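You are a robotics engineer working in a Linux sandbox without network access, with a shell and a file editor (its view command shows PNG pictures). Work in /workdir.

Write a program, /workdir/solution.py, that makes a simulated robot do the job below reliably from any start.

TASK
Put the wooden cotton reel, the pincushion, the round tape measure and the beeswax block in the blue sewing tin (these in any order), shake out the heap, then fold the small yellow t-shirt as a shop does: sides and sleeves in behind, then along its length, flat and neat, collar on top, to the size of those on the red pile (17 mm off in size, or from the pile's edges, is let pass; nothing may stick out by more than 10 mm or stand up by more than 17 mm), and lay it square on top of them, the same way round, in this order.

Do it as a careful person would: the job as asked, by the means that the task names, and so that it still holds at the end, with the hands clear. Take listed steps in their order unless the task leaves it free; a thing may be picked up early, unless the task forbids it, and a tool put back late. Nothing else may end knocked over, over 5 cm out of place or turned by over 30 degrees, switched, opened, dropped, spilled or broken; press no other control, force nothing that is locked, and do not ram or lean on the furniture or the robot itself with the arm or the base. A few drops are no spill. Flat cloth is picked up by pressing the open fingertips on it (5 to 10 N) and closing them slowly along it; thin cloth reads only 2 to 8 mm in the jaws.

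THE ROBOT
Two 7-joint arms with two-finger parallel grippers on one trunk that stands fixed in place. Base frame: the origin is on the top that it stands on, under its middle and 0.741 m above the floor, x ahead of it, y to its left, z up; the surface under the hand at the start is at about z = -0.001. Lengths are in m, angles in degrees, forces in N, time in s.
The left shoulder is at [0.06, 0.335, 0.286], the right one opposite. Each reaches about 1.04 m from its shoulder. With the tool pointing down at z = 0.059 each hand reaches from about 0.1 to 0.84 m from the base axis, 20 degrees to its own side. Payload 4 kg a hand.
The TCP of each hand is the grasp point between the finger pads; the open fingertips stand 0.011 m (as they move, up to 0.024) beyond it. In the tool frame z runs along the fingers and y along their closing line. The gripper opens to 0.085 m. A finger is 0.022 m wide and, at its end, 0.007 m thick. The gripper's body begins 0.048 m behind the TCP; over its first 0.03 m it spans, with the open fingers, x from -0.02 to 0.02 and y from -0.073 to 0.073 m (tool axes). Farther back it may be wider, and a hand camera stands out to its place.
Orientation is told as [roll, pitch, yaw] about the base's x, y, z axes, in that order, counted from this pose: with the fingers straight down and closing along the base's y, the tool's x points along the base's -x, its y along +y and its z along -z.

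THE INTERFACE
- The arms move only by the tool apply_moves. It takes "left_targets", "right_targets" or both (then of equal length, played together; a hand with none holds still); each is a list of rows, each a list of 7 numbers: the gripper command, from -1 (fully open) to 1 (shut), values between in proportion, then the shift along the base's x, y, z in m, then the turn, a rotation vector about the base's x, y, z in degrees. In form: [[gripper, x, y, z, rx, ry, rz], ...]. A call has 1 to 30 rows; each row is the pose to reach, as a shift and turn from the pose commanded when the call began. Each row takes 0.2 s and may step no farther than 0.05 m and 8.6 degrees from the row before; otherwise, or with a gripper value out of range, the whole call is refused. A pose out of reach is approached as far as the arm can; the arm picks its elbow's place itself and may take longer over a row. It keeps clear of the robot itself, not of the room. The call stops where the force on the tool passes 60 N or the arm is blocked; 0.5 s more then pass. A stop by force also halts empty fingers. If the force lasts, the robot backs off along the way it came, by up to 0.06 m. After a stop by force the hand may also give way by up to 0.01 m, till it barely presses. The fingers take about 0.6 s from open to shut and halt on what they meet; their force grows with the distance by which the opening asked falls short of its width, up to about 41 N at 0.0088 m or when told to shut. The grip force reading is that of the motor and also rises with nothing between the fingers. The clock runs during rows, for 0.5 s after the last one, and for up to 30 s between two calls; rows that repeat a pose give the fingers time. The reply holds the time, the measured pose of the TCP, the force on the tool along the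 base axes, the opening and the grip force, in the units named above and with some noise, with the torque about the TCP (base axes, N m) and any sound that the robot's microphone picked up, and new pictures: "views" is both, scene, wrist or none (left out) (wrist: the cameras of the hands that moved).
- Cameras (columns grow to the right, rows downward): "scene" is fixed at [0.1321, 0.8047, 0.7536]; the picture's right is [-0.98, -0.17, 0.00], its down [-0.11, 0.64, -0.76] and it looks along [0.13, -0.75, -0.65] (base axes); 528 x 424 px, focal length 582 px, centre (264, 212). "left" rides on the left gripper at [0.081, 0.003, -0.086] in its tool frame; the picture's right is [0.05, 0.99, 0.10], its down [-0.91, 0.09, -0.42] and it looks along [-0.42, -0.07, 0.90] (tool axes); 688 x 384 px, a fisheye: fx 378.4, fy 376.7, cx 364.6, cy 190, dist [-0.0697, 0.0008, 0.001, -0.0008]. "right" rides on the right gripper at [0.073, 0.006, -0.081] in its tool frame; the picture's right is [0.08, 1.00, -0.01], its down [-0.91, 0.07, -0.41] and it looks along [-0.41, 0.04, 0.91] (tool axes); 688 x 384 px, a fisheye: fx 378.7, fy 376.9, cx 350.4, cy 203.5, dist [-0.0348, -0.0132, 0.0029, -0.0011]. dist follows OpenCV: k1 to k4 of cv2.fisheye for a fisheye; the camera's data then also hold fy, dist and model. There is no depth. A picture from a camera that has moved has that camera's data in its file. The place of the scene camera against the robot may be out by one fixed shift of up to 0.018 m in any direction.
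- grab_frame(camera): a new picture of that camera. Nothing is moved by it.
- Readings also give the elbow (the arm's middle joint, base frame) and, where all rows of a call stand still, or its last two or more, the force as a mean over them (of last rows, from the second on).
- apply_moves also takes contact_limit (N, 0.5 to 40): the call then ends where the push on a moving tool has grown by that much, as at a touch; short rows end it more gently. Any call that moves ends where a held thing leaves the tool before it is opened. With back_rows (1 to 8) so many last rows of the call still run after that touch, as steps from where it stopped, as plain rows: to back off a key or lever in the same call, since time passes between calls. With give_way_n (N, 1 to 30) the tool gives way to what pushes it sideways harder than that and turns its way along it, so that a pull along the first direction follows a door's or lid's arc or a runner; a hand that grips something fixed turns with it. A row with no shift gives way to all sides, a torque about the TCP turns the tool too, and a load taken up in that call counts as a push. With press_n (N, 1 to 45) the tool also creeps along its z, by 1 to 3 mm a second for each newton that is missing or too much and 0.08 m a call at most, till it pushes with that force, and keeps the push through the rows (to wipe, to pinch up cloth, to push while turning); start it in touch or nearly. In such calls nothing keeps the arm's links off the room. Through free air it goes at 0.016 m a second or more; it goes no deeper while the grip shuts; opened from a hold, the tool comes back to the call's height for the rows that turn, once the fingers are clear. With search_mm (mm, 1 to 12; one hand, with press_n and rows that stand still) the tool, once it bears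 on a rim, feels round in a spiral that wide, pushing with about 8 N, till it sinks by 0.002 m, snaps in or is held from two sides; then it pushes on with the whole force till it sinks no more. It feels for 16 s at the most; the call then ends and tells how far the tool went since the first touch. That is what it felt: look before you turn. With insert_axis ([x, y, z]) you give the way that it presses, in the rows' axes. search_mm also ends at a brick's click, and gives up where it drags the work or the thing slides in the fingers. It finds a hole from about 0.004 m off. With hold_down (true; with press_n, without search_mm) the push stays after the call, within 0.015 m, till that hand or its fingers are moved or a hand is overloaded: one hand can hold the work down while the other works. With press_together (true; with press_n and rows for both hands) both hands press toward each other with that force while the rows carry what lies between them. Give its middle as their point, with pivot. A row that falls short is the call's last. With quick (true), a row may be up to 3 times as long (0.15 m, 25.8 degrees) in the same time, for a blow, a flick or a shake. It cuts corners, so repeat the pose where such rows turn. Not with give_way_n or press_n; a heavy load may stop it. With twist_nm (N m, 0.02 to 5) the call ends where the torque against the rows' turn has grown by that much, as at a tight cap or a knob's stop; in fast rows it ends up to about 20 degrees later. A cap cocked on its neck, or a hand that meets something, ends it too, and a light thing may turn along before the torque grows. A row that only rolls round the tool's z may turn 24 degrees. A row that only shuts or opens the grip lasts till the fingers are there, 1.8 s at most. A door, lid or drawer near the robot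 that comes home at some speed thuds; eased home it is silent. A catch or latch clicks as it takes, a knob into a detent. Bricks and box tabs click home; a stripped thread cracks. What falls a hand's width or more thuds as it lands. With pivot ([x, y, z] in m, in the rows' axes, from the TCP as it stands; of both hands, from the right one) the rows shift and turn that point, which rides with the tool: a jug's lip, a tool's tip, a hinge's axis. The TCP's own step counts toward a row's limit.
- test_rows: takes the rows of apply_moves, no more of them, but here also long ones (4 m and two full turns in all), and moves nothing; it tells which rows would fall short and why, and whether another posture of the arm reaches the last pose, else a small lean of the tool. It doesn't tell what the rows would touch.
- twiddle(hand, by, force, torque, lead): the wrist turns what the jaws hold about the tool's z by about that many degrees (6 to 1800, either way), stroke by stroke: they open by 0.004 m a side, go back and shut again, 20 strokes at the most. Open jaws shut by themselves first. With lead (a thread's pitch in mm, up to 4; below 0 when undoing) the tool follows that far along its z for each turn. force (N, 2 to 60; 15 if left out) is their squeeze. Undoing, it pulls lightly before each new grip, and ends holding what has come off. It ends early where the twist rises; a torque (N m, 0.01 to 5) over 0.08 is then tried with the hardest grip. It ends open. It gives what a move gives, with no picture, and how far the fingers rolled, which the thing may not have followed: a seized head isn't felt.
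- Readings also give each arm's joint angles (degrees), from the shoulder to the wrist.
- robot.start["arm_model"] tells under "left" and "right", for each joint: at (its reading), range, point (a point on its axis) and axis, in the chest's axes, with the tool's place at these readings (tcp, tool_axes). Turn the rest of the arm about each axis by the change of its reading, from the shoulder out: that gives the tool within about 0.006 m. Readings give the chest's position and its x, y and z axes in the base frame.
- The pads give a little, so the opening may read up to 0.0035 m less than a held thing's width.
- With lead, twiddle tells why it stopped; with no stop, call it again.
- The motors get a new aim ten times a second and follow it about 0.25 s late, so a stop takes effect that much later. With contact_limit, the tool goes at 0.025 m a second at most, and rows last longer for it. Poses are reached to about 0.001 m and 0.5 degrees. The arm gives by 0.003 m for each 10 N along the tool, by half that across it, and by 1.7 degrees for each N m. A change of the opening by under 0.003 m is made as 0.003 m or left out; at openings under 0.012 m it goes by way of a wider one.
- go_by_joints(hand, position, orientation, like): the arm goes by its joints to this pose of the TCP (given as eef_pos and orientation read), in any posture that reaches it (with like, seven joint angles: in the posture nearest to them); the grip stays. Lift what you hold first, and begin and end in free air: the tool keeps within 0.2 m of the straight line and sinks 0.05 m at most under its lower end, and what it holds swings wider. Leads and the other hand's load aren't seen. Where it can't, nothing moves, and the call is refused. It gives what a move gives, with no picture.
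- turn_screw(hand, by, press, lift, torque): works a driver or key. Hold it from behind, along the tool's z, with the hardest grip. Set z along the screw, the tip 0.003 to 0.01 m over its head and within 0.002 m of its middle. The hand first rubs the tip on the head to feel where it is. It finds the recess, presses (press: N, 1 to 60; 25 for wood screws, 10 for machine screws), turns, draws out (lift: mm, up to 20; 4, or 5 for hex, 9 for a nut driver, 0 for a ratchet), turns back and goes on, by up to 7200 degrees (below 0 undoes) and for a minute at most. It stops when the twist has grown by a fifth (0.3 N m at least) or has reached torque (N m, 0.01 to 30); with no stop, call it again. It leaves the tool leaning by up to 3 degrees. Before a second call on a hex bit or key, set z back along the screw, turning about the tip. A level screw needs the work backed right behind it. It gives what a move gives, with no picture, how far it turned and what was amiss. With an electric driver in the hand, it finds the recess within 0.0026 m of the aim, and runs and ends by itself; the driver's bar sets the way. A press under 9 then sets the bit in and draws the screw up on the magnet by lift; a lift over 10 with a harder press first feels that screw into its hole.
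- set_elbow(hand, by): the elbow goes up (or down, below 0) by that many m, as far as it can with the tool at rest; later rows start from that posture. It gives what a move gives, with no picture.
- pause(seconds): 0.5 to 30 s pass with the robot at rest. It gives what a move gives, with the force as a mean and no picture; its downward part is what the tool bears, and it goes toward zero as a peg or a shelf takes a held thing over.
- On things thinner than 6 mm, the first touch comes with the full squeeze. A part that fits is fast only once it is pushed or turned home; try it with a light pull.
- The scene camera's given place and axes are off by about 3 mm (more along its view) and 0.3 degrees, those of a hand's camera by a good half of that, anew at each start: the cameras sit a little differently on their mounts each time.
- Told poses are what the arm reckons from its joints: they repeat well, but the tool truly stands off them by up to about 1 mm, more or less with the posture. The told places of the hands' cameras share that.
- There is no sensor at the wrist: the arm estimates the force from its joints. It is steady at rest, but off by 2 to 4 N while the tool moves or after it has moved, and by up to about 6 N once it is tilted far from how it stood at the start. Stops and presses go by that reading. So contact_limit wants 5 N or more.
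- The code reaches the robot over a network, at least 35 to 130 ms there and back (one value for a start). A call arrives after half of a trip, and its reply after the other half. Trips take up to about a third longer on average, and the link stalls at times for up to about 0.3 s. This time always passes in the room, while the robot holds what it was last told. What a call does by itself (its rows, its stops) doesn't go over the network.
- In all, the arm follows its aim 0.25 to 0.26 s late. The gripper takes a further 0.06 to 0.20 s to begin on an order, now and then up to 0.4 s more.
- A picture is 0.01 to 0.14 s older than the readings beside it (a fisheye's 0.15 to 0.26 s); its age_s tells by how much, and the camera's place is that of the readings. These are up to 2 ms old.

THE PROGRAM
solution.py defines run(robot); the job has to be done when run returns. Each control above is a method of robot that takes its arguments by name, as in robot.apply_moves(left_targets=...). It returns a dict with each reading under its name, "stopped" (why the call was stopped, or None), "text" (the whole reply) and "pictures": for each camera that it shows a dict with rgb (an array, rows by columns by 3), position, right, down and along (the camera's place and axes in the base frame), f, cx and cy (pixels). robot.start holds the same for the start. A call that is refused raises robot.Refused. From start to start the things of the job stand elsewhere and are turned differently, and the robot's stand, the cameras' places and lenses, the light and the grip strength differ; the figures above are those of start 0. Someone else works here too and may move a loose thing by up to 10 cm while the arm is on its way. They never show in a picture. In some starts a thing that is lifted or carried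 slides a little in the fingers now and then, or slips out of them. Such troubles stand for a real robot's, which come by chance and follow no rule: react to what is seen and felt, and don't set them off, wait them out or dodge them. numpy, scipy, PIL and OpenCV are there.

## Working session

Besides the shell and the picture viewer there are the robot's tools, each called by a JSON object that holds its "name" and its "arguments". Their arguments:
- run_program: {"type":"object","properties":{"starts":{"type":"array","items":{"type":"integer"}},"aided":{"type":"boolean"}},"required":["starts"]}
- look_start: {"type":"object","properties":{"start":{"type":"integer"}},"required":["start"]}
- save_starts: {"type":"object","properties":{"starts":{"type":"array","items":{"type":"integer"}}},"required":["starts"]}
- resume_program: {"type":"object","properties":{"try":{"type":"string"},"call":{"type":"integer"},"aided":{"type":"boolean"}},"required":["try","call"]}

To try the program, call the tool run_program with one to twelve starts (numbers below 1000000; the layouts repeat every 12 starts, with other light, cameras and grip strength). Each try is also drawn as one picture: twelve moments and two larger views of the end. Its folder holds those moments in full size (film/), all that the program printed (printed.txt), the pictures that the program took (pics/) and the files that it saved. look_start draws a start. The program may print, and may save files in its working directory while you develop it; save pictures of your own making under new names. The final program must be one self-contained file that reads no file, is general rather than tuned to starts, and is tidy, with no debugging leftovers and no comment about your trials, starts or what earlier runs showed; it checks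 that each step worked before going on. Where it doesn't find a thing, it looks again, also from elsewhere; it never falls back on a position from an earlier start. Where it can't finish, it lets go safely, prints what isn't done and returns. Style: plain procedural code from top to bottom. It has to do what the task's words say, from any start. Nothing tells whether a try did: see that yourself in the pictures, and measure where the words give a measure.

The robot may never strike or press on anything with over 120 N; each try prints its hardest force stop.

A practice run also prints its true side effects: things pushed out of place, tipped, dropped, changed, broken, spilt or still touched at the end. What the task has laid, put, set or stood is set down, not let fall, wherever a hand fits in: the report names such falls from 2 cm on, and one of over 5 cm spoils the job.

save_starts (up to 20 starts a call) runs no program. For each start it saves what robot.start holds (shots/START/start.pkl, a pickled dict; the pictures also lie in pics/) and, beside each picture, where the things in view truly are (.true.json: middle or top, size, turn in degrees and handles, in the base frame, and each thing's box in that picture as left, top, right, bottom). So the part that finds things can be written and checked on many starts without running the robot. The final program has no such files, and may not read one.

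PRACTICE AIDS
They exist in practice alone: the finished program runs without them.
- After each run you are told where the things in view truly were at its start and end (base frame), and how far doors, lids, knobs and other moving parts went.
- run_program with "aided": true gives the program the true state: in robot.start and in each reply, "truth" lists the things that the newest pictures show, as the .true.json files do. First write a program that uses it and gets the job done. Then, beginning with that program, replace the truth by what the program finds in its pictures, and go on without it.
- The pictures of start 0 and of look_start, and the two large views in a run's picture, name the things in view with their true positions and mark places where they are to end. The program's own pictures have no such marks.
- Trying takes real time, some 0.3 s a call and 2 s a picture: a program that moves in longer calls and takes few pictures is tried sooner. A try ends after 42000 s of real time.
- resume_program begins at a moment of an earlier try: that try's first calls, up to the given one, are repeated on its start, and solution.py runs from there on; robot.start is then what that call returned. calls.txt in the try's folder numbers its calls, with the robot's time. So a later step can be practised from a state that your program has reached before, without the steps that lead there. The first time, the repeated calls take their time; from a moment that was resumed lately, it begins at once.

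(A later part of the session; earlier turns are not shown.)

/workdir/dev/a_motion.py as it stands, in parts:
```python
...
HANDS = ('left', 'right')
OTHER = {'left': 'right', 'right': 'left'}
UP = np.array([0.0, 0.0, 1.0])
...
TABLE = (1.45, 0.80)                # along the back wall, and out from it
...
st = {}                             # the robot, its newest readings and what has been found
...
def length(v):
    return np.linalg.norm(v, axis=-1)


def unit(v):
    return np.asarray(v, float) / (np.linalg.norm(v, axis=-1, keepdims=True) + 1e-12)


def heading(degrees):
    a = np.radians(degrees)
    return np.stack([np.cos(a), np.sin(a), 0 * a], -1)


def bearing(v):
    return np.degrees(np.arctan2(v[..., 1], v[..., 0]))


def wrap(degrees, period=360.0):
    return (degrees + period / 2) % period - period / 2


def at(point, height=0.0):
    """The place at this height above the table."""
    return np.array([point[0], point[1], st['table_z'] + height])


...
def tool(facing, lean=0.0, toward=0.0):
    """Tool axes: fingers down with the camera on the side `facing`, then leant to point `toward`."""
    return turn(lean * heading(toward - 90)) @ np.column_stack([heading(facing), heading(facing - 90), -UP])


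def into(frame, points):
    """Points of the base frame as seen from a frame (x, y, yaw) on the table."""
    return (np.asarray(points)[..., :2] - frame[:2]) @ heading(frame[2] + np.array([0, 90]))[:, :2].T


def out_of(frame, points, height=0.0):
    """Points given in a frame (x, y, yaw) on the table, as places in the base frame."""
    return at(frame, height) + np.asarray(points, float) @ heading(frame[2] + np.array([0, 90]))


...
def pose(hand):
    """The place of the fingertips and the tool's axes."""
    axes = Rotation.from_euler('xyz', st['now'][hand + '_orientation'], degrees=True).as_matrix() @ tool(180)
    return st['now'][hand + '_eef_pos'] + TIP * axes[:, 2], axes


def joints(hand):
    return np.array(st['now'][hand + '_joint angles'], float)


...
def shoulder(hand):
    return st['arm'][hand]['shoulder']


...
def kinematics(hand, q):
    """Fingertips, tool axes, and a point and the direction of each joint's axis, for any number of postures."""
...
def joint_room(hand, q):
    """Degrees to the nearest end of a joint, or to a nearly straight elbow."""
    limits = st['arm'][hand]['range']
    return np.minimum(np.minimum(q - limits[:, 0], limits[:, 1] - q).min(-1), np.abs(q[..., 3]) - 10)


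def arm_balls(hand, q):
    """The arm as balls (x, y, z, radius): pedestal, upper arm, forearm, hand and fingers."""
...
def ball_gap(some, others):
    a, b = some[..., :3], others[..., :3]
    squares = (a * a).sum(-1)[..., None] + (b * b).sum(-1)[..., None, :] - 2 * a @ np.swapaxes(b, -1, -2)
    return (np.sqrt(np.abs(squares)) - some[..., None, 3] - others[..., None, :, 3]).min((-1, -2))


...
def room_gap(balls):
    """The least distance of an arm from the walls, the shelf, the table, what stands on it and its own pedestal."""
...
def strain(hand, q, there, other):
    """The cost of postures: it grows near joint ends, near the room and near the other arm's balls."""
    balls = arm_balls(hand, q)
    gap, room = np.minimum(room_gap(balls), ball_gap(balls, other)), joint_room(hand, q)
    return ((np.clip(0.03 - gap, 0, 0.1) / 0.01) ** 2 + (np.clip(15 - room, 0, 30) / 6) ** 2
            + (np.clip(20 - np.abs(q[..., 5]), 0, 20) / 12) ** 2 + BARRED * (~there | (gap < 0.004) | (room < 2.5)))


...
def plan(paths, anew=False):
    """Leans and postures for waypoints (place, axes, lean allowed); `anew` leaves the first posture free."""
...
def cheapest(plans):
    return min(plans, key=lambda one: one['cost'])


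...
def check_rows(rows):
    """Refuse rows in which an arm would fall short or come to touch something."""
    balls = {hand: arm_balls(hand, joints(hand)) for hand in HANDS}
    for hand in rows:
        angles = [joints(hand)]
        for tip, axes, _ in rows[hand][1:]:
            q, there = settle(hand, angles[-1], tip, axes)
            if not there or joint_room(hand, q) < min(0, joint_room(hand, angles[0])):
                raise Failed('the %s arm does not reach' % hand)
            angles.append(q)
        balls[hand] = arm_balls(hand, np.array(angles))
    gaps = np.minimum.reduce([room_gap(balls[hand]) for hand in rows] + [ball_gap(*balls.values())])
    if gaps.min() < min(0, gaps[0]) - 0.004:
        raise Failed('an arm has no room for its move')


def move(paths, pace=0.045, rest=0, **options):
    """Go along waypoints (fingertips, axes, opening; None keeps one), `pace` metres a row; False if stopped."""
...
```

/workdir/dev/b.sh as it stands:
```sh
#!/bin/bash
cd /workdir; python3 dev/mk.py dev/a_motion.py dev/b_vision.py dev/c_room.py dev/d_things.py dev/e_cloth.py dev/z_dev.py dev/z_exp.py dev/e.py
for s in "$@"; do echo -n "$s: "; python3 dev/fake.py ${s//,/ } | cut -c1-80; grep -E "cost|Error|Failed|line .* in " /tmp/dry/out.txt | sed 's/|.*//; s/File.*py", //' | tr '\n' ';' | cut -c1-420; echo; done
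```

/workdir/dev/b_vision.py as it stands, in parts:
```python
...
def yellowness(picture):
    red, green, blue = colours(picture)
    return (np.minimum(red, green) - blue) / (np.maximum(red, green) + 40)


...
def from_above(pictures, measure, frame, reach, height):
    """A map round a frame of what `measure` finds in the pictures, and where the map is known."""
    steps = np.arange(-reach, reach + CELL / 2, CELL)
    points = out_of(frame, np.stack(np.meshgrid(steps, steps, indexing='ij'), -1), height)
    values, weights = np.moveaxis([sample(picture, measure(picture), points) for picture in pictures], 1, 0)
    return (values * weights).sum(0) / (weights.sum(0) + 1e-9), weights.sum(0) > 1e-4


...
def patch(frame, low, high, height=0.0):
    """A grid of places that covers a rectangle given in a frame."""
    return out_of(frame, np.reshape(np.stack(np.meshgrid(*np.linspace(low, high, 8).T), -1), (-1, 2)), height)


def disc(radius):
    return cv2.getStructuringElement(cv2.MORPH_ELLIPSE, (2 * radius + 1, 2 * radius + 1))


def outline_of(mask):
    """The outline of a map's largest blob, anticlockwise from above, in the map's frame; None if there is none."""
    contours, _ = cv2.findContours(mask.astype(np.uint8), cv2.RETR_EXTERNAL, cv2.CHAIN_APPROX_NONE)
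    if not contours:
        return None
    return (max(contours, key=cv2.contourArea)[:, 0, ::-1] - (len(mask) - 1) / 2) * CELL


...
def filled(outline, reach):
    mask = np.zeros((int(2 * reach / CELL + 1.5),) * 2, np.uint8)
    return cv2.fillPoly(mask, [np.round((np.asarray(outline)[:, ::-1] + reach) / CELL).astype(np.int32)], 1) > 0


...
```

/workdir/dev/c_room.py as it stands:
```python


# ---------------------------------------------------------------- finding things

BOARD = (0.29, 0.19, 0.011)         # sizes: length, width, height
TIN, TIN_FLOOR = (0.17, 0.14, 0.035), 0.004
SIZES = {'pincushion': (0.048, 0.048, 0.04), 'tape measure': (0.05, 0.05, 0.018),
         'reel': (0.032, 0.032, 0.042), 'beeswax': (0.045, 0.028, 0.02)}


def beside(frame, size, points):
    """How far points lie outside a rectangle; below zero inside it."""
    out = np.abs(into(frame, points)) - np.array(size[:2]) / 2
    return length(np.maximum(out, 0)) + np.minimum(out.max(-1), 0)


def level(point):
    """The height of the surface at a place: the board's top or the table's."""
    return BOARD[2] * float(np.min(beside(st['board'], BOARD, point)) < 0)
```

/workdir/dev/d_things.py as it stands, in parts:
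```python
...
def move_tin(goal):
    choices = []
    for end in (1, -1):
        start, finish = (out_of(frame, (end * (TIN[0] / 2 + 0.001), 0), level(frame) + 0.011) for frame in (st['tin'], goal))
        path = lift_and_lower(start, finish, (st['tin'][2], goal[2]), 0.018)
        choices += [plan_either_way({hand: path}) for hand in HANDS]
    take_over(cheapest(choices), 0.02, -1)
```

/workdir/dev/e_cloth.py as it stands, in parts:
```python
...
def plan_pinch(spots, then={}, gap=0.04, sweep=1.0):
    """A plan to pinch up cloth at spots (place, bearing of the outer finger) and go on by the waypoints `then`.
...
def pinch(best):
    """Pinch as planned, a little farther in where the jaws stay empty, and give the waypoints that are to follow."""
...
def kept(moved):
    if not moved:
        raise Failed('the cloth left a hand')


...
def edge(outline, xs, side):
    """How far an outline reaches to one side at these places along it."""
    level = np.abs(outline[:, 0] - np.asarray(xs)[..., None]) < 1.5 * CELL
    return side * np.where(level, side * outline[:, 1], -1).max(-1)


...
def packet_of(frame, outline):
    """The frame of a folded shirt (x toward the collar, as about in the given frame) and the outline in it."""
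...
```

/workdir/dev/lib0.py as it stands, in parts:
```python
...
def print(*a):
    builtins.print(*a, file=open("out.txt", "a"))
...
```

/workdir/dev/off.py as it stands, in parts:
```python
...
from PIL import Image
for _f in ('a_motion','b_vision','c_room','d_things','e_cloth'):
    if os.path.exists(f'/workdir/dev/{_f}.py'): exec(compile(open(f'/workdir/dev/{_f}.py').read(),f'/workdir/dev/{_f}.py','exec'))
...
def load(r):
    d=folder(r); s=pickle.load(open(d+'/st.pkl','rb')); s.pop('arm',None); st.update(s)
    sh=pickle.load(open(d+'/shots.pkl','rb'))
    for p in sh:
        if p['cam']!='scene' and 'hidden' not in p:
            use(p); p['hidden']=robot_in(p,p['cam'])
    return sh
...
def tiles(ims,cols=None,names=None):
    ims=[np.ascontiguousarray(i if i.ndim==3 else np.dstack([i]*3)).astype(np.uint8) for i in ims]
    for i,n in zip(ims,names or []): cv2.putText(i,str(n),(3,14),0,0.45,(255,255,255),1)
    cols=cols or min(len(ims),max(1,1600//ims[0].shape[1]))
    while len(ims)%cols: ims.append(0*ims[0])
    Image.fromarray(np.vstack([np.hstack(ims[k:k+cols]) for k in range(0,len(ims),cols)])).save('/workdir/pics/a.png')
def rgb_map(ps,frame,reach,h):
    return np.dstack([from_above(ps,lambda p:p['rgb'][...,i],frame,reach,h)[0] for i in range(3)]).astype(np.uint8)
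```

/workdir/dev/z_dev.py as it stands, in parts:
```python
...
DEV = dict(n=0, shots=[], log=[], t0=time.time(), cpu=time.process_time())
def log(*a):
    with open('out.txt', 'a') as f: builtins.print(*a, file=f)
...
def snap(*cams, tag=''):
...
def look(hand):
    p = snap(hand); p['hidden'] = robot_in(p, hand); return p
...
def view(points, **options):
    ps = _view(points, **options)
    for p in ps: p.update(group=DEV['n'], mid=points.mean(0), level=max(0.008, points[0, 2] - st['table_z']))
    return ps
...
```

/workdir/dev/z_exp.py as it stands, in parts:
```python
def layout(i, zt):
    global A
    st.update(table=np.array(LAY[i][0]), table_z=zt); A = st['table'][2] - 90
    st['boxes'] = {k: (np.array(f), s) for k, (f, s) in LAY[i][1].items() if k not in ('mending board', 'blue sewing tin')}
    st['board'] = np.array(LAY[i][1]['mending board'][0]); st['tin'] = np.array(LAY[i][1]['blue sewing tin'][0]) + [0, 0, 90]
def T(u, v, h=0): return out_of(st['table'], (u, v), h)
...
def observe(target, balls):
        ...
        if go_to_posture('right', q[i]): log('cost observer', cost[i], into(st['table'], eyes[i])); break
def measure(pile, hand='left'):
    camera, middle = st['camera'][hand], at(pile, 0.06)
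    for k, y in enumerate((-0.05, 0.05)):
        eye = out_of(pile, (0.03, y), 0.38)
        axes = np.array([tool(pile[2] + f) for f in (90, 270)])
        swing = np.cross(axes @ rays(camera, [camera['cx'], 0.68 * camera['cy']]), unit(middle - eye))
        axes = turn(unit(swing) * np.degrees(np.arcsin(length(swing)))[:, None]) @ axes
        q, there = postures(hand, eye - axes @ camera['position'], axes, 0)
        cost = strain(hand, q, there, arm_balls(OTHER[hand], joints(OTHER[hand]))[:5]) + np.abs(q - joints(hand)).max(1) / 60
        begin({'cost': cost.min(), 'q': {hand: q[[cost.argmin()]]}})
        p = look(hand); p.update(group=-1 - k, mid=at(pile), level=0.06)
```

View /workdir/pics/a.png

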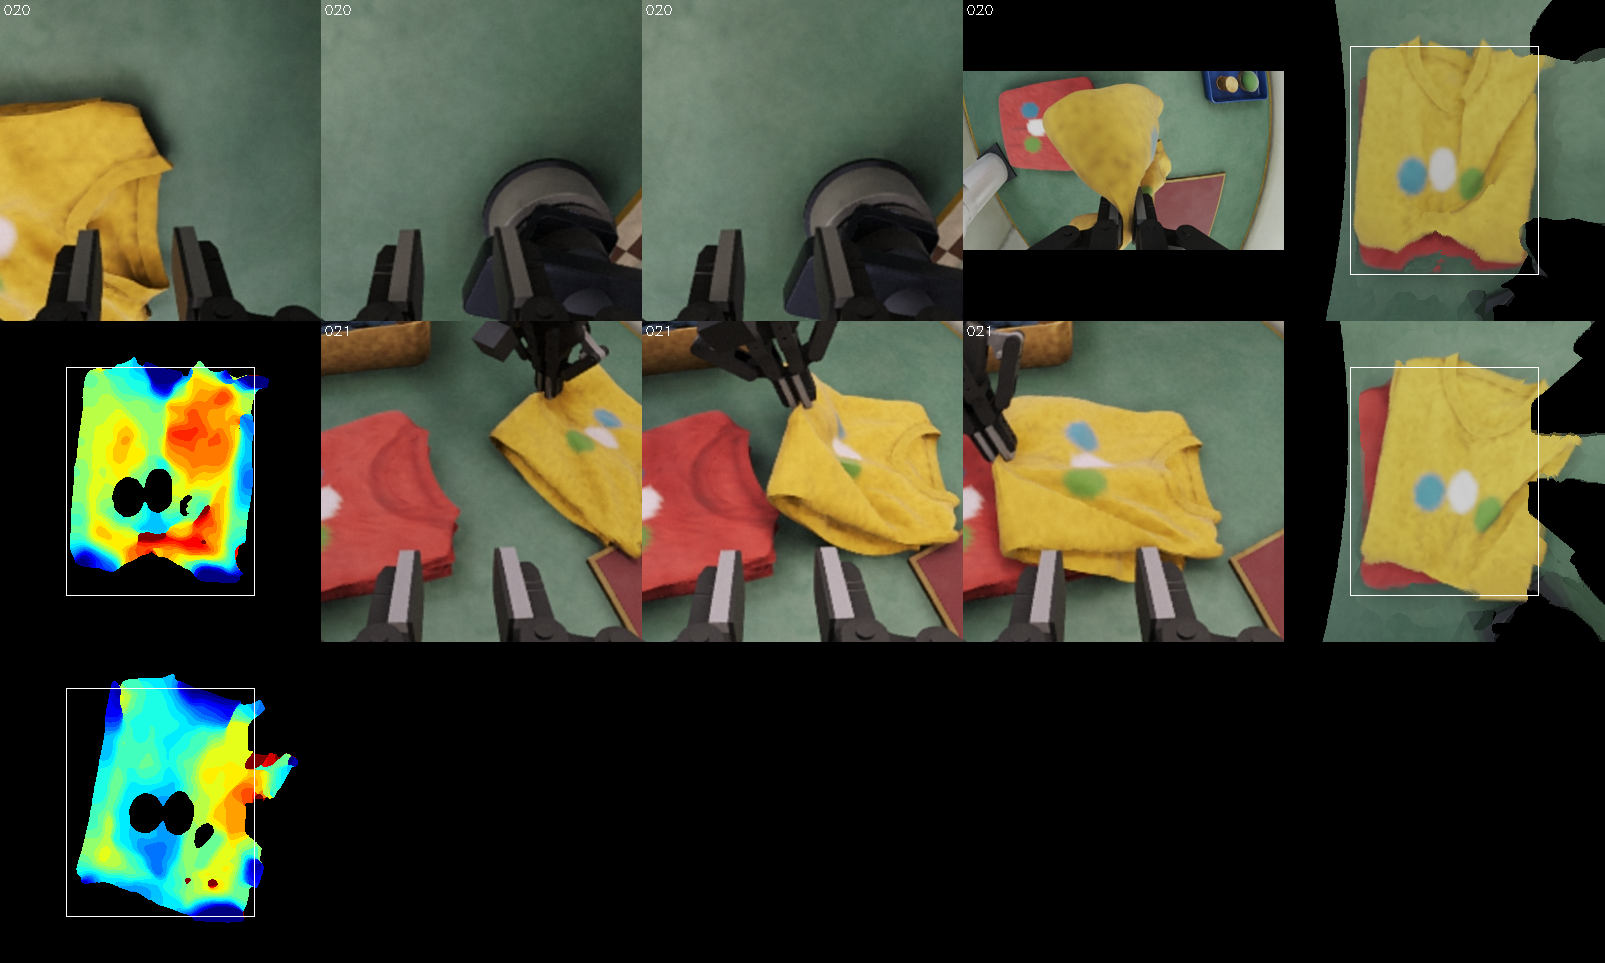

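```bash
cd /workdir && cp dev/e.py dev/old/e024.py && cat > dev/e.py <<'E'
def hang(packet, back, deep, tilt):
    pile, top = st['pile'], 0.042
    start, first, choices = out_of(packet, (back + deep, 0), 0.004), packet[2] + 180, []
    rise = [(out_of(packet, (back + deep + x, 0), h), tool(first + 90, lean, first + 180), 25) for x, h, lean in ((0.0, 0.07, tilt / 2), (0.04, 0.16, tilt), (0.12, 0.23, tilt), (0.14, 0.29, tilt))]
    down = [(0.16, 0.25, 0), (0.16, 0.19, 0), (0.11, 0.18, 0), (0.07, 0.15, 0), (0.03, 0.12, 0.1), (-0.01, 0.09, 0.3), (-0.04, 0.06, 0.5), (-0.06, 0.04, 0.7), (-0.08, 0.022, 0.9), (-0.115 + deep, 0.008, 1)]
    for way in (1, -1):
        swing = wrap(pile[2] - packet[2] - 180) + 180 * way
        last, high, over = first + swing, rise[-1][0], out_of(pile, (0.16, 0), 0.29)
        path = rise + [(high + f * (over - high), tool(first + 90 + swing * f, tilt, first + 180 + swing * f), 25) for f in (0.33, 0.66)]
        path += [(out_of(pile, (x, 0), top + h), tool(last + 90, tilt + (55 - tilt) * f, pile[2]), 25) for x, h, f in down]
        away = path[-1][0] - 0.04 * path[-1][1][:, 2]
        path += [(away, *path[-1][1:]), (away + 0.08 * UP, *path[-1][1:])]
        choices.append(plan_pinch({'left': (start, first)}, {'left': path}, deep + 0.02))
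    best = cheapest(choices); log('cost', [c['cost'] for c in choices], best['q']['left'][-8:].round())
    observe(out_of(pile, (0.1, 0), 0.1), arm_balls('left', best['q']['left']).reshape(-1, 4))
    then = pinch(best)['left']
    for part in (then[:-11], then[-11:-8], then[-8:-5], then[-5:-2]):
        kept(move({'left': part}, pace=0.025)); snap('right')
    move({'left': [(None, None, 0.025)] + then[-2:]}, pace=0.02)
def main():
    layout(8, -0.0052); st['pile'] = np.array([0.273, 0.348, -25]); st['place'] = st['pile']
    st['boxes']['tin'] = (np.array([0.68, 0.309, 166]), (0.17, 0.14, 0.046))
    move({'right': [(pose('right')[0] + [0, -0.05, 0.0],)]})
    hang(np.array([0.308, -0.007, 168.2]), -0.113, 0.02, 0 if 'truth' in st['robot'].start else 45)
    measure(st['pile'])
E
sed -i 's/if not there or joint_room(hand, q) < min(0, joint_room(hand, angles\[0\])):/if not there or joint_room(hand, q) < -2:/' dev/a_motion.py
dev/b.sh 68,018_start68,15; grep -A9 "^cost \[" /tmp/dry/out.txt | cut -c1-150; python3 -c "
exec(open('dev/off.py').read()); print(st['arm']['left']['range'])"
```

```text
68,018_start68,15: 
cost [np.float64(1053.6831729107337), np.float64(2085.726277028762)] [[-25.  13.  34. 141. -47.  61.  40.];cost observer 5.381303638925593 [0.7  0.55];  line 924, in run;  line 988, in main;  line 980, in hang;  line 727, in pinch;  line 425, in begin;    raise Failed('the arms do not reach');Failed: the arms do not reach;

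cost [np.float64(1053.6831729107337), np.float64(2085.726277028762)] [[-25.  13.  34. 141. -47.  61.  40.]
 [-50.  36.  37. 144. -49.  72.  81.]
 [-71.  57.  32. 141. -48.  74. 107.]
 [-76.  62.  31. 138. -47.  75. 111.]
 [-68.  57.  35. 138. -47.  70. 104.]
 [-72.  61.  35. 135. -46.  70. 106.]
 [-89.  62.  37. 135. -41.  75. 117.]
 [-85.  48.  45. 136. -31.  83. 109.]]
[4] go_by 0s t 313.2 +4.0 cpu 1.6 | r [0.207 0.136 0.295] lean 61 gap 0.0251 F [-1.1, -0.9, -0.4] q [101, 8, 0, 133, -82, -46, 45]
cost observer 5.381303638925593 [0.7  0.55]
[[-175.  175.]
 [-126.  126.]
 [-175.  175.]
 [   2.  145.]
 [-175.  175.]
 [-117.  117.]
 [-175.  175.]]
```

```bash
cd /workdir && cat >> dev/z_dev.py <<'E'
def why(best):
    for hand, q in best['q'].items():
        b = arm_balls(hand, q); o = arm_balls(OTHER[hand], best['q'][OTHER[hand]]) if OTHER[hand] in best['q'] else arm_balls(OTHER[hand], joints(OTHER[hand]))[:5]
        miss = length(kinematics(hand, q)[0] - [p for p, _ in best['path'][hand]])
        for k, (s, g, og, jr) in enumerate(zip(strain(hand, q, miss < 0.002, o), room_gap(b), ball_gap(b, o), joint_room(hand, q))):
            if s > 8: log(f'why {hand[0]}{k}/{len(q)} s {s:.0f} room {g:.3f} other {og:.3f} joint {jr:.0f} miss {miss[k]:.3f}', q[k].round().astype(int), best['path'][hand][k][0])
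E
sed -i "s/log('cost', \[c\['cost'\] for c in choices\], best\['q'\]\['left'\]\[-8:\].round())/log('cost', np.array([c['cost'] for c in choices])); why(best)/" dev/e.py; dev/b.sh 68,018_start68,15 >/dev/null; grep "^why" /tmp/dry/out.txt
```

```text
why l19/26 s 1005 room 0.066 other 0.524 joint 1 miss 0.000 [-50  36  37 144 -49  72  81] [0.264 0.352 0.127]
```

```bash
cd /workdir && python3 - <<'E'
s=open('dev/e.py').read()
s=s.replace("tilt + (55 - tilt) * f, pile[2]), 25)","tilt + 10 * f, pile[2]), 35)")
s=s.replace("away = path[-1][0] - 0.04 * path[-1][1][:, 2]","away = path[-1][0] - 0.04 * heading(pile[2]) + 0.012 * UP")
open('dev/e.py','w').write(s)
E
dev/b.sh 68,018_start68,15; grep "^why" /tmp/dry/out.txt; sed -i "s/0 if 'truth' in st\['robot'\].start else 45/0 if 'truth' in st['robot'].start or 'DRY' in globals() else 45/" dev/e.py; dev/b.sh 68,018_start68,15; grep "^why" /tmp/dry/out.txt
```

```text
68,018_start68,15: [21] snap#7 left  top 0.042 open 0.28 own [[0.228, -0.029, 0.004], [0.258, 0.037
cost [  34.417 7226.15 ];cost observer 5.381303638925593 [0.7  0.55];

68,018_start68,15: [21] snap#7 left  top 0.042 open 0.28 own [[0.228, -0.029, 0.004], [0.258, 0.037
cost [14.848 20.013];
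```

{"name": "resume_program", "arguments": {"try": "018_start68", "call": 117, "aided": true}}

```text
start 68: the program ran to its end; ended at 357 s after 21 calls; force stops 0; side effects: none; picture: runs/025_start68/film.png
truly, at the start (base frame, m): wooden cotton reel middle [0.518, -0.006, 0.027], turned -38.0 degrees; blue sewing tin inside top [0.421, -0.092, 0.01], turned 76.0 degrees; pincushion middle [0.519, 0.073, 0.026], turned 48.0 degrees; round tape measure middle [0.454, 0.085, 0.015], turned 134.0 degrees; beeswax block middle [0.406, 0.021, 0.016], turned -32.0 degrees; small yellow t-shirt middle [0.178, -0.023, 0.026], its own corners (two of the hem, then the upper outer ends) [[0.179, -0.104, -0.004], [0.174, -0.031, -0.004], [0.283, 0.022, -0.004], [0.098, -0.076, -0.004]], the middle of its top edge [0.205, 0.061, 0.0], 21% lying open; blue sewing tin middle [0.421, -0.092, 0.023], turned 76.0 degrees; mending board middle [0.451, -0.027, 0.0], turned -110.0 degrees; folded red t-shirt middle [0.273, 0.348, 0.026], turned -115.0 degrees; dark willow basket middle [0.268, -0.4, 0.032], turned -14.0 degrees; folded red t-shirt middle [0.271, 0.339, 0.005], turned -117.0 degrees
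truly, at the end (base frame, m): wooden cotton reel middle [0.636, 0.286, 0.02], turned -41.0 degrees; blue sewing tin inside top [0.68, 0.309, -0.001], turned 76.0 degrees; pincushion middle [0.704, 0.274, 0.019], turned 105.0 degrees; round tape measure middle [0.716, 0.332, 0.008], turned 131.0 degrees; beeswax block middle [0.649, 0.347, 0.009], turned -103.0 degrees; small yellow t-shirt middle [0.285, 0.333, 0.052], its own corners (two of the hem, then the upper outer ends) [[0.398, 0.317, 0.044], [0.315, 0.259, 0.038], [0.342, 0.229, 0.021], [0.325, 0.302, 0.054]], the middle of its top edge [0.366, 0.29, 0.044], 27% lying open; folded red t-shirt middle [0.273, 0.348, 0.026], turned -115.0 degrees; folded red t-shirt middle [0.271, 0.339, 0.005], turned -117.0 degrees; blue shorts middle [0.458, 0.633, 0.047], its own corners (two of the hem, then the upper outer ends) [[0.519, 0.644, 0.016], [0.424, 0.701, 0.016], [0.426, 0.729, 0.04], [0.55, 0.674, 0.019]], the middle of its top edge [0.399, 0.696, 0.06], 20% lying open; mending board middle [0.451, -0.027, 0.0], turned -110.0 degrees; dark willow basket middle [0.268, -0.4, 0.032], turned -14.0 degrees; wicker basket middle [0.449, 0.638, 0.032], turned -41.0 degrees
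```

{"name": "resume_program", "arguments": {"try": "018_start68", "call": 117, "aided": false}}

```text
start 68: the program ran to its end; ended at 360 s after 21 calls; force stops 0; side effects: none; picture: runs/026_start68/film.png
truly, at the start (base frame, m): wooden cotton reel middle [0.518, -0.006, 0.027], turned -38.0 degrees; blue sewing tin inside top [0.421, -0.092, 0.01], turned 76.0 degrees; pincushion middle [0.519, 0.073, 0.026], turned 48.0 degrees; round tape measure middle [0.454, 0.085, 0.015], turned 134.0 degrees; beeswax block middle [0.406, 0.021, 0.016], turned -32.0 degrees; small yellow t-shirt middle [0.178, -0.023, 0.026], its own corners (two of the hem, then the upper outer ends) [[0.179, -0.104, -0.004], [0.174, -0.031, -0.004], [0.283, 0.022, -0.004], [0.098, -0.076, -0.004]], the middle of its top edge [0.205, 0.061, 0.0], 21% lying open; blue sewing tin middle [0.421, -0.092, 0.023], turned 76.0 degrees; mending board middle [0.451, -0.027, 0.0], turned -110.0 degrees; folded red t-shirt middle [0.273, 0.348, 0.026], turned -115.0 degrees; dark willow basket middle [0.268, -0.4, 0.032], turned -14.0 degrees; folded red t-shirt middle [0.271, 0.339, 0.005], turned -117.0 degrees
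truly, at the end (base frame, m): wooden cotton reel middle [0.636, 0.286, 0.02], turned -41.0 degrees; blue sewing tin inside top [0.68, 0.309, -0.001], turned 76.0 degrees; pincushion middle [0.704, 0.274, 0.019], turned 105.0 degrees; round tape measure middle [0.716, 0.332, 0.008], turned 131.0 degrees; beeswax block middle [0.649, 0.347, 0.009], turned -103.0 degrees; small yellow t-shirt middle [0.278, 0.324, 0.053], its own corners (two of the hem, then the upper outer ends) [[0.378, 0.299, 0.039], [0.336, 0.318, 0.037], [0.323, 0.256, 0.047], [0.264, 0.269, 0.058]], the middle of its top edge [0.338, 0.237, 0.052], 24% lying open; folded red t-shirt middle [0.272, 0.35, 0.026], turned -115.0 degrees; folded red t-shirt middle [0.27, 0.339, 0.005], turned -116.0 degrees; blue shorts middle [0.458, 0.633, 0.047], its own corners (two of the hem, then the upper outer ends) [[0.519, 0.644, 0.016], [0.424, 0.701, 0.016], [0.426, 0.729, 0.04], [0.55, 0.674, 0.019]], the middle of its top edge [0.399, 0.696, 0.06], 20% lying open; wicker basket middle [0.449, 0.638, 0.032], turned -41.0 degrees; mending board middle [0.451, -0.027, 0.0], turned -110.0 degrees
```

```bash
cd /workdir && cat > dev/res.py <<'E'
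"""res.py RUN...: observer pictures, top view with the pile's edges, and stereo height map"""
exec(open('/workdir/dev/off.py').read())
ims=[];names=[]
def stereo(ms,pile,lo=0.036):
    global CELL
    CELL=0.00125; hs=lo+np.arange(0,0.074,0.002); cost=[]; rgbs=[]
    for h in hs:
        m=[rgb_map([p],pile,0.16,h).astype(np.float32) for p in ms]; rgbs.append((m[0]+m[1])/2)
        g=[np.log(x+20) for x in m]; g=[cv2.GaussianBlur(x,(0,0),0.7)-cv2.GaussianBlur(x,(0,0),4) for x in g]
        B=lambda x:cv2.GaussianBlur(x.sum(2),(0,0),4)
        cost.append(B(g[0]*g[1])/np.sqrt(B(g[0]**2)*B(g[1]**2)+1e-12))
    k=ndimage.gaussian_filter(np.array(cost),(0.5,1.6,1.6)).argmax(0); H=hs[k]-lo-0.006
    im=rgb_map(ms,pile,0.16,lo+0.02)
    y=yellowness({'rgb':im})>0.22; o=outline_of(y); y=filled(o,0.16)
    hm=np.ascontiguousarray(cv2.applyColorMap(np.clip(H/0.05*255,0,255).astype(np.uint8),cv2.COLORMAP_JET)[...,::-1]*y[...,None])
    for a in (im,hm): cv2.rectangle(a,(128-76,128-92),(128+76,128+92),(255,255,255),1)
    CELL=0.002
    return im[::-1,::-1],hm[::-1,::-1],o,np.percentile(H[cv2.erode(y.astype(np.uint8),disc(8))>0],[50,90,99.7])
if __name__=='__main__':
  for r in sys.argv[1:]:
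    sh=load(r); pile=st['pile'].copy()
    ms=[p for p in sh if (p.get('group') or 0)<0]
    for p in [p for p in sh if p['cam']=='right' and 'group' not in p][-4:]:
        ims.append(cv2.resize(p['rgb'][:330,185:515],(257,257),interpolation=cv2.INTER_AREA)); names.append(r)
    im,hm,o,H=stereo(ms,pile)
    print(r,'extent',o.min(0),o.max(0),'H med/90/max',H,[round(t['top_z']-st['table_z']-0.042,3) for t in ms[0]['truth'] or [] if 'yellow' in t['name']])
    ims+=[im,hm]; names+=['','']
  tiles(ims,6,names)
E
python3 dev/res.py 025 026
```

```text
025 extent [-0.115 -0.116] [0.121 0.101] H med/90/max [0.03  0.038 0.044] [0.046]
026 extent [-0.111 -0.116] [0.131 0.075] H med/90/max [0.032 0.046 0.066] []
```

View /workdir/pics/a.png

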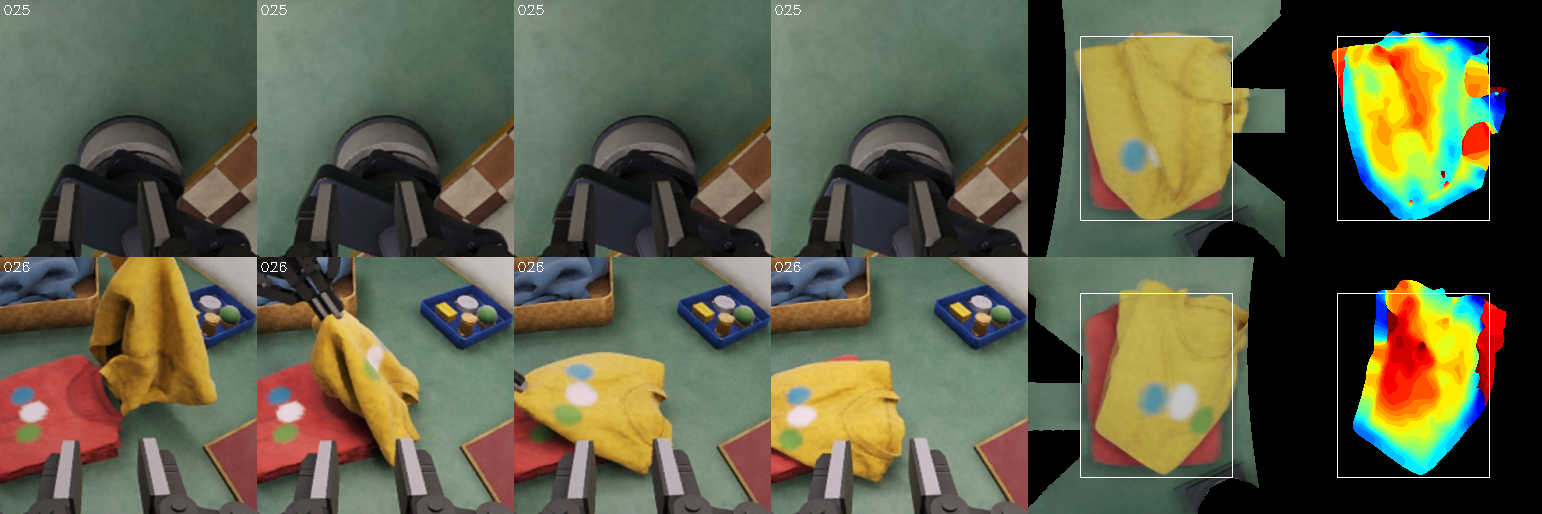

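```bash
cd /workdir && cp dev/e.py dev/old/e026.py && cat > dev/f_pile.py <<'E'


# ---------------------------------------------------------------- onto the pile

GRIP_DEPTH = 0.02                   # how far in from its edge the folded shirt is pinched
SPREAD = 0.074                      # how far from its middle the folded shirt rubs on the table, on average
CORNERS = np.array([(1, 1), (-1, 1), (-1, -1), (1, -1)]) * PILE[:2] / 2


def trail(grip):
    """Dragged cloth follows like a trailer: the distance from the grip back to the place that does not slip sideways."""
    return length(grip) + SPREAD ** 2 / length(grip)


def placed(frames, points):
    """Where points given in a frame lie, for any number of frames."""
    x, y = heading(frames[..., None, 2])[..., :2], heading(frames[..., None, 2] + 90)[..., :2]
    return frames[..., None, :2] + points[:, :1] * x + points[:, 1:] * y


def routes(packet, grip):
    """Smooth ways to drag the folded shirt by a grip onto the pile, cheapest first: cost and its frames on the way."""
    pile, slant = st['pile'], bearing(grip)
    axle = -(trail(grip) - length(grip)) * unit(grip)
    first, last = (heading(frame[2] + slant)[:2] for frame in (packet, pile))
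    start, end = (out_of(frame, axle)[:2] for frame in (packet, pile))
    rim, t, found = np.vstack([np.linspace(CORNERS[i - 1], CORNERS[i], 6)[1:] for i in range(4)]), np.linspace(0, 1, 60)[:, None], []
    for out, back, straight in itertools.product(*[(0.06, 0.11, 0.17, 0.24, 0.33, 0.45, 0.6)] * 2, (0.2, 0.25, 0.3, 0.35)):
        entry = end - straight * last
        curve = ((1 - t) ** 3 * start + 3 * (1 - t) ** 2 * t * (start + out * first)
                 + 3 * (1 - t) * t ** 2 * (entry - back * last) + t ** 3 * entry)
        curve = np.vstack([curve, np.linspace(entry, end, 25)[1:]])
        steps = np.gradient(curve, axis=0)
        yaw = np.unwrap(bearing(steps), period=360) - slant
        frames = np.c_[placed(np.c_[curve, yaw], -axle[None])[:, 0], yaw]
        swept = placed(frames, rim)
        room = min(free_room(swept).min(), beside(pile, PILE, swept[:45]).min())
        bend = np.abs(np.radians(np.gradient(yaw)) / length(steps)).max()
        found.append(((max(0.025 - room, 0) / 0.005) ** 2 + (bend / 7) ** 2 + 3 * length(steps).sum() + ((0.37 - straight) / 0.05) ** 2, frames))
    return sorted(found, key=lambda route: route[0])


def plan_drag(hand, frames, grip, out, heights):
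    """A plan to pinch the folded shirt at a grip, lead it through frames at these heights and lay its edge out."""
    places, outs = placed(frames, grip[None])[:, 0], frames[:, 2] + out
    path = [(at(place, height), tool(angle + 90), 35) for place, height, angle in zip(places, heights, outs)]
    away = path[-1][0] + 0.035 * heading(outs[-1])
    path += [(away + up * UP, *path[-1][1:]) for up in (0.012, 0.1)]
    return plan_pinch({hand: (path[0][0], outs[0])}, {hand: path[1:]}, 2 * GRIP_DEPTH)


def drag(best):
    (hand, path), = pinch(best).items()
    kept(move({hand: path[:-2]}, pace=0.025))
    move({hand: [(None, None, 0.025)] + path[-2:]}, pace=0.02)


def plan_transfer(packet, fold_edge, offsets=(0, -0.03, 0.03, -0.065, 0.065)):
    grips = [np.array([fold_edge + GRIP_DEPTH, y]) for y in offsets]
    choices = [(cost + (grip[1] / 0.02) ** 2, frames, grip) for grip in grips for cost, frames in routes(packet, grip)[:2]]
    best = {'cost': np.inf}
    for cost, frames, grip in sorted(choices, key=lambda choice: choice[0]):
        if cost < best['cost'] - 10:
            places = placed(frames, grip[None])[:, 0]
            run = np.cumsum(length(np.diff(places, axis=0, prepend=places[:1])))
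            rim = run[beside(st['pile'], PILE, places) > 0][-1]
            heights = np.interp(run, [0, 0.04, rim - 0.12, rim - 0.035, rim + 0.015, run[-1] - 0.05, run[-1]],
                                [0.004, 0.035, 0.035, 0.1, 0.1, PILE[2] + 0.025, PILE[2] + 0.008])
            nodes = np.unique(np.searchsorted(run, np.linspace(0, run[-1] - 1e-6, int(run[-1] / 0.04))))
            for hand in HANDS:
                choice = plan_drag(hand, frames[nodes], grip, 180, heights[nodes])
                best = cheapest([best, dict(choice, cost=choice['cost'] + cost, frames=frames)])
    return best


def miss(frame):
    """How far the corners of a folded shirt in this frame lie from those of the pile."""
    return np.abs(into(st['pile'], out_of(frame, CORNERS)) - CORNERS).max()


def plan_tug(packet, outline):
    """A plan for the short pull at an edge that brings the shirt on the pile nearest to lying square."""
    grips = [((edge(outline[:, ::-1], y, -1), y), 180) for y in np.linspace(-0.06, 0.06, 5)]
    grips += [((x, edge(outline, x, side)), 90 * side) for x in np.linspace(-0.08, 0.04, 5) for side in (1, -1)]
    choices = []
    for place, out in grips:
        grip = place - GRIP_DEPTH * heading(out)[:2]
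        pull = out_of(st['pile'], grip) - out_of(packet, grip)
        if abs(wrap(bearing(pull) - packet[2] - out)) < 65:
            askew = np.radians(wrap(bearing(pull) - packet[2] - bearing(grip)))
            yaw = packet[2] + np.degrees(askew - 2 * np.arctan(np.tan(askew / 2) * np.exp(-length(pull) / trail(grip))))
            end = np.r_[out_of(np.r_[out_of(st['pile'], grip)[:2], yaw], -grip)[:2], yaw]
            choices.append((miss(end), np.array([packet, (packet + end) / 2, end]), grip, out))
    plans = [(left, plan_drag(hand, frames, grip, out, PILE[2] + np.array([0.004, 0.018, 0.008])))
             for left, frames, grip, out in sorted(choices, key=lambda choice: choice[0])[:3] for hand in HANDS]
    return cheapest([{'cost': np.inf}] + [dict(best, cost=best['cost'] + 2000 * left, left=left) for left, best in plans])
E
cat >> dev/c_room.py <<'E'


PILE = (0.229, 0.189, 0.042)


def free_room(points, but=()):
    """How far places on the table lie from the walls, the robot's feet and the boxes other than the pile."""
    along, out = np.moveaxis(into(st['table'], points), -1, 0)
    gaps = [along, out, TABLE[0] - along, TABLE[1] - out, length(points[..., :2]) - 0.05]
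    gaps += [length(points[..., :2] - shoulder(hand)[:2]) - 0.055 for hand in HANDS]
    return np.min(gaps + [beside(*box, points) for name, box in st['boxes'].items() if name not in ('pile', *but)], 0)
E
sed -i "s/dev\/e_cloth.py dev\/z_dev.py/dev\/e_cloth.py dev\/f_pile.py dev\/z_dev.py/" dev/b.sh; sed -i "s/'e_cloth'):/'e_cloth','f_pile'):/" dev/off.py
sed -i "s/    st\['boxes'\] = {k: (np/    st['boxes'] = {k.replace('folded red t-shirt', 'pile'): (np/" dev/z_exp.py
cat > dev/e.py <<'E'
def main():
    layout(8, -0.0052); st['pile'] = pile = np.array([0.273, 0.348, -25]); st['place'] = st['pile']
    move({'right': [(pose('right')[0] + [0, -0.05, 0.0],)]})
    st['tin'] = np.array([0.68, 0.309, 166]); park = np.r_[T(1.27, 0.12)[:2], 166 + 80]; move_tin(park)
    st['boxes']['tin'] = (park, (0.17, 0.14, 0.046))
    best = plan_transfer(np.array([0.308, -0.007, 168.2]), -0.113, (0,) if 'truth' in st['robot'].start or DRYA else (0.06,))
    log('cost', best['cost']); why(best); st['route'] = best['frames']
    observe(out_of(pile, (0.12, 0), 0.04), arm_balls('left', best['q']['left']).reshape(-1, 4))
    then = pinch(best)['left']
    for part in (then[:-13], then[-13:-8], then[-8:-6], then[-6:-4]):
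        kept(move({'left': part}, pace=0.025)); snap('right')
    kept(move({'left': then[-4:-2]}, pace=0.025))
    move({'left': [(None, None, 0.025)] + then[-2:]}, pace=0.02)
    for k in range(2):
        ps = measure(pile)
        o = filled(CORNERS + [0, 0.02], 0.4) if 'DRY' in globals() else from_above(ps, yellowness, pile, 0.4, 0.055)[0] > 0.22
        packet, o = packet_of(pile, outline_of(o)); log('packet', into(pile, packet), packet[2] - pile[2], o.min(0), o.max(0), 'miss', miss(packet))
        if k == 0:
            best = plan_tug(packet, o); log('cost', best['cost'], best['left'], into(pile, best['path']['left'][2][0])); drag(best)
import os
DRYA = os.environ.get('DRYA')
E
python3 - <<'E'
s=open('/workdir/dev/z_exp.py').read()
i=s.index('def measure')
s=s[:i]+'''def measure(pile, hand='left', top=0.06):
    ps = view(patch(pile, (-0.16, -0.15), (0.16, 0.15), top), heights=(0.42, 0.5), most=1); hand = ps[0]['cam']
    tip, axes = pose(hand)
    ways = [plan({hand: [(tip, axes, 0), (tip + d * axes[:, 1], axes, 0)]}) for d in (0.1, -0.1)]
    move({hand: cheapest(ways)['path'][hand][1:]}, rest=1); ps.append(look(hand))
    for p in ps: p.update(group=-DEV['n'], mid=at(pile), level=top)
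    return ps
'''
open('/workdir/dev/z_exp.py','w').write(s)
s=open('/workdir/dev/res.py').read()
i=s.index('    im,hm,o,H=stereo')
s=s[:i]+'''    for k in range(0,len(ms),2):
        im,hm,o,H=stereo(ms[k:k+2],pile)
        print(r,'extent',o.min(0),o.max(0),'H med/90/max',H,[round(t['top_z']-st['table_z']-0.042,3) for t in ms[k]['truth'] or [] if 'yellow' in t['name']])
        ims+=[im,hm]; names+=['','']
  tiles(ims,4,names)
'''
open('/workdir/dev/res.py','w').write(s)
E
time dev/b.sh 68,018_start68,15; grep "^why" /tmp/dry/out.txt;  DRYA=1 dev/b.sh 68,018_start68,15; grep "^why" /tmp/dry/out.txt
```

```text
68,018_start68,15: 
cost 26.130997498029174;  line 1031, in run;  line 1081, in main;KeyError: 'left';

68,018_start68,15: 
cost 25.80838223344316;cost observer 5.7067945965608855 [0.75 0.5 ];  line 1031, in run;  line 1092, in main;    best = plan_tug(packet, o); log('cost', best['cost'], best['left'], into(pile, best['path']['left'][2][0])); drag(best);KeyError: 'left';

real	0m1.317s
user	0m1.485s
sys	0m0.098s
```

```bash
cd /workdir && cat >> dev/e.py <<'E'
_pd = plan_drag
def plan_drag(hand, *a): return _pd(hand, *a) if hand == 'left' else {'cost': np.inf}
E
dev/b.sh 68,018_start68,15; grep "^why" /tmp/dry/out.txt; cp /tmp/dry/st.pkl /tmp/s1.pkl; DRYA=1 dev/b.sh 68,018_start68,15; grep "^why" /tmp/dry/out.txt
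cat > dev/plot.py <<'E'
exec(open('/workdir/dev/off.py').read())
def draw(S=270):
    im=np.full((int(.8*S)+1,int(1.45*S)+1,3),60,np.uint8)
    px=lambda p:((into(st['table'],p)*[-1,1]+[1.45,0])*S).astype(np.int32)
    box=lambda f,s,c:cv2.polylines(im,[px(out_of(f,np.array([(1,1),(-1,1),(-1,-1),(1,-1)])*s[:2]/2))],1,c)
    for f in st.get('route',[])[::6]: box(f,PILE,(150,150,0))
    for k,(f,s) in st['boxes'].items(): box(f,s,(90,140,255) if k=='tin' else (255,255,255))
    box(st['board'],BOARD,(200,80,120)); box(st['pile'],PILE,(255,0,0))
    if 'place' in st: box(st['place'],(.41,.36),(255,255,0))
    for p in (shoulder('left'),shoulder('right'),np.zeros(3)): cv2.circle(im,tuple(px(p).tolist()),int(.055*S),(255,255,255),-1)
    return np.pad(im,((2,2),(2,2),(0,0)))
if __name__=='__main__':
    ims=[]
    for f in sys.argv[1:]: st.pop('route',0); st.update(pickle.load(open(f,'rb'))); ims.append(draw())
    tiles(ims,names=[f[-12:] for f in sys.argv[1:]])
E
python3 dev/plot.py /tmp/s1.pkl /tmp/dry/st.pkl
```

```text
68,018_start68,15: packet [-0.    0.02] 3.552713678800501e-15 [-0.114 -0.094] [0.114 0.094] miss 0.
cost 29.724397751459072;cost 10.872717670829836 0.0028714511541306637 [ 0.01  -0.074];

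68,018_start68,15: packet [-0.    0.02] 3.552713678800501e-15 [-0.114 -0.094] [0.114 0.094] miss 0.
cost 25.80838223344316;cost observer 5.7067945965608855 [0.75 0.5 ];cost 10.872717670829836 0.0028714511541306637 [ 0.01  -0.074];
```

View /workdir/pics/a.png

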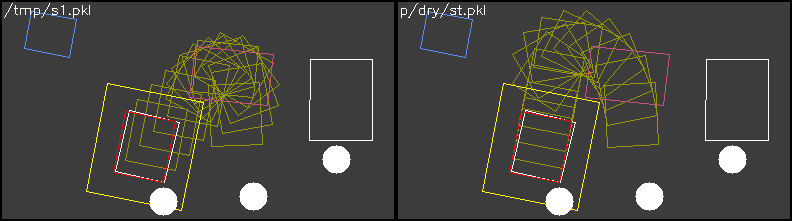

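{"name": "resume_program", "arguments": {"try": "018_start68", "call": 117, "aided": true}}

```text
start 68: the program ran to its end; ended at 393 s after 38 calls; force stops 0; side effects: none; picture: runs/027_start68/film.png
truly, at the start (base frame, m): wooden cotton reel middle [0.518, -0.006, 0.027], turned -38.0 degrees; blue sewing tin inside top [0.421, -0.092, 0.01], turned 76.0 degrees; pincushion middle [0.519, 0.073, 0.026], turned 48.0 degrees; round tape measure middle [0.454, 0.085, 0.015], turned 134.0 degrees; beeswax block middle [0.406, 0.021, 0.016], turned -32.0 degrees; small yellow t-shirt middle [0.178, -0.023, 0.026], its own corners (two of the hem, then the upper outer ends) [[0.179, -0.104, -0.004], [0.174, -0.031, -0.004], [0.283, 0.022, -0.004], [0.098, -0.076, -0.004]], the middle of its top edge [0.205, 0.061, 0.0], 21% lying open; blue sewing tin middle [0.421, -0.092, 0.023], turned 76.0 degrees; mending board middle [0.451, -0.027, 0.0], turned -110.0 degrees; folded red t-shirt middle [0.273, 0.348, 0.026], turned -115.0 degrees; dark willow basket middle [0.268, -0.4, 0.032], turned -14.0 degrees; folded red t-shirt middle [0.271, 0.339, 0.005], turned -117.0 degrees
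truly, at the end (base frame, m): wooden cotton reel middle [0.776, 0.538, 0.02], turned 39.0 degrees; blue sewing tin inside top [0.76, 0.585, -0.001], turned 156.0 degrees; pincushion middle [0.799, 0.603, 0.019], turned -176.0 degrees; round tape measure middle [0.745, 0.625, 0.008], turned -150.0 degrees; beeswax block middle [0.718, 0.563, 0.009], turned -24.0 degrees; small yellow t-shirt middle [0.27, 0.347, 0.048], its own corners (two of the hem, then the upper outer ends) [[0.37, 0.342, 0.047], [0.331, 0.283, 0.045], [0.288, 0.285, 0.048], [0.269, 0.315, 0.058]], the middle of its top edge [0.37, 0.309, 0.038], 27% lying open; folded red t-shirt middle [0.266, 0.352, 0.026], turned -116.0 degrees; folded red t-shirt middle [0.27, 0.339, 0.005], turned -117.0 degrees; mending board middle [0.451, -0.027, 0.0], turned -110.0 degrees
```

{"name": "resume_program", "arguments": {"try": "018_start68", "call": 117, "aided": false}}

```text
start 68: the program ran to its end; ended at 383 s after 37 calls; force stops 0; side effects: none; picture: runs/028_start68/film.png
truly, at the start (base frame, m): wooden cotton reel middle [0.518, -0.006, 0.027], turned -38.0 degrees; blue sewing tin inside top [0.421, -0.092, 0.01], turned 76.0 degrees; pincushion middle [0.519, 0.073, 0.026], turned 48.0 degrees; round tape measure middle [0.454, 0.085, 0.015], turned 134.0 degrees; beeswax block middle [0.406, 0.021, 0.016], turned -32.0 degrees; small yellow t-shirt middle [0.178, -0.023, 0.026], its own corners (two of the hem, then the upper outer ends) [[0.179, -0.104, -0.004], [0.174, -0.031, -0.004], [0.283, 0.022, -0.004], [0.098, -0.076, -0.004]], the middle of its top edge [0.205, 0.061, 0.0], 21% lying open; blue sewing tin middle [0.421, -0.092, 0.023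], turned 76.0 degrees; mending board middle [0.451, -0.027, 0.0], turned -110.0 degrees; folded red t-shirt middle [0.273, 0.348, 0.026], turned -115.0 degrees; dark willow basket middle [0.268, -0.4, 0.032], turned -14.0 degrees; folded red t-shirt middle [0.271, 0.339, 0.005], turned -117.0 degrees
truly, at the end (base frame, m): wooden cotton reel middle [0.777, 0.538, 0.02], turned 39.0 degrees; blue sewing tin inside top [0.762, 0.586, -0.001], turned 156.0 degrees; pincushion middle [0.8, 0.603, 0.019], turned -175.0 degrees; round tape measure middle [0.747, 0.626, 0.008], turned -150.0 degrees; beeswax block middle [0.719, 0.563, 0.009], turned -24.0 degrees; small yellow t-shirt middle [0.264, 0.334, 0.047], its own corners (two of the hem, then the upper outer ends) [[0.364, 0.318, 0.046], [0.307, 0.253, 0.045], [0.267, 0.263, 0.048], [0.262, 0.302, 0.056]], the middle of its top edge [0.368, 0.298, 0.039], 29% lying open; mending board middle [0.451, -0.027, 0.0], turned -110.0 degrees; dark willow basket middle [0.268, -0.4, 0.032], turned -14.0 degrees; folded red t-shirt middle [0.268, 0.358, 0.026], turned -116.0 degrees; folded red t-shirt middle [0.27, 0.341, 0.005], turned -117.0 degrees
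```

```bash
cd /workdir && grep -hE "^(packet|cost|Trace|.*Error|.*Failed)" runs/027_start68/out.txt runs/028_start68/out.txt; python3 dev/res.py 027 028
```

```text
cost 25.80838223344316
cost observer 5.70594000964222 [0.75 0.5 ]
packet [-0.001 -0.   ] 2.158336627501477 [-0.118 -0.101] [0.111 0.094] miss 0.005040734430775906
cost 5.61723956636817 0.0013009264381306646 [-0.055  0.088]
packet [0.001 0.003] 1.2256199929944067 [-0.115 -0.101] [0.11  0.095] miss 0.005620589260241615
cost 29.724397751459072
packet [ 0.002 -0.015] -5.698497278222177 [-0.113 -0.102] [0.109 0.101] miss 0.027069976619598216
cost 6.046768949676778 0.002605333834471618 [0.021 0.076]
packet [ 0.001 -0.008] -2.9735652076137242 [-0.112 -0.105] [0.11  0.104] miss 0.014371838093144254
027 extent [-0.12  -0.098] [0.109 0.095] H med/90/max [0.016 0.026 0.052] [0.038]
027 extent [-0.114 -0.095] [0.109 0.1  ] H med/90/max [0.016 0.026 0.036] [0.036]
028 extent [-0.114 -0.125] [0.116 0.089] H med/90/max [0.012 0.022 0.03 ] []
028 extent [-0.115 -0.119] [0.113 0.092] H med/90/max [0.018 0.024 0.03 ] []
```

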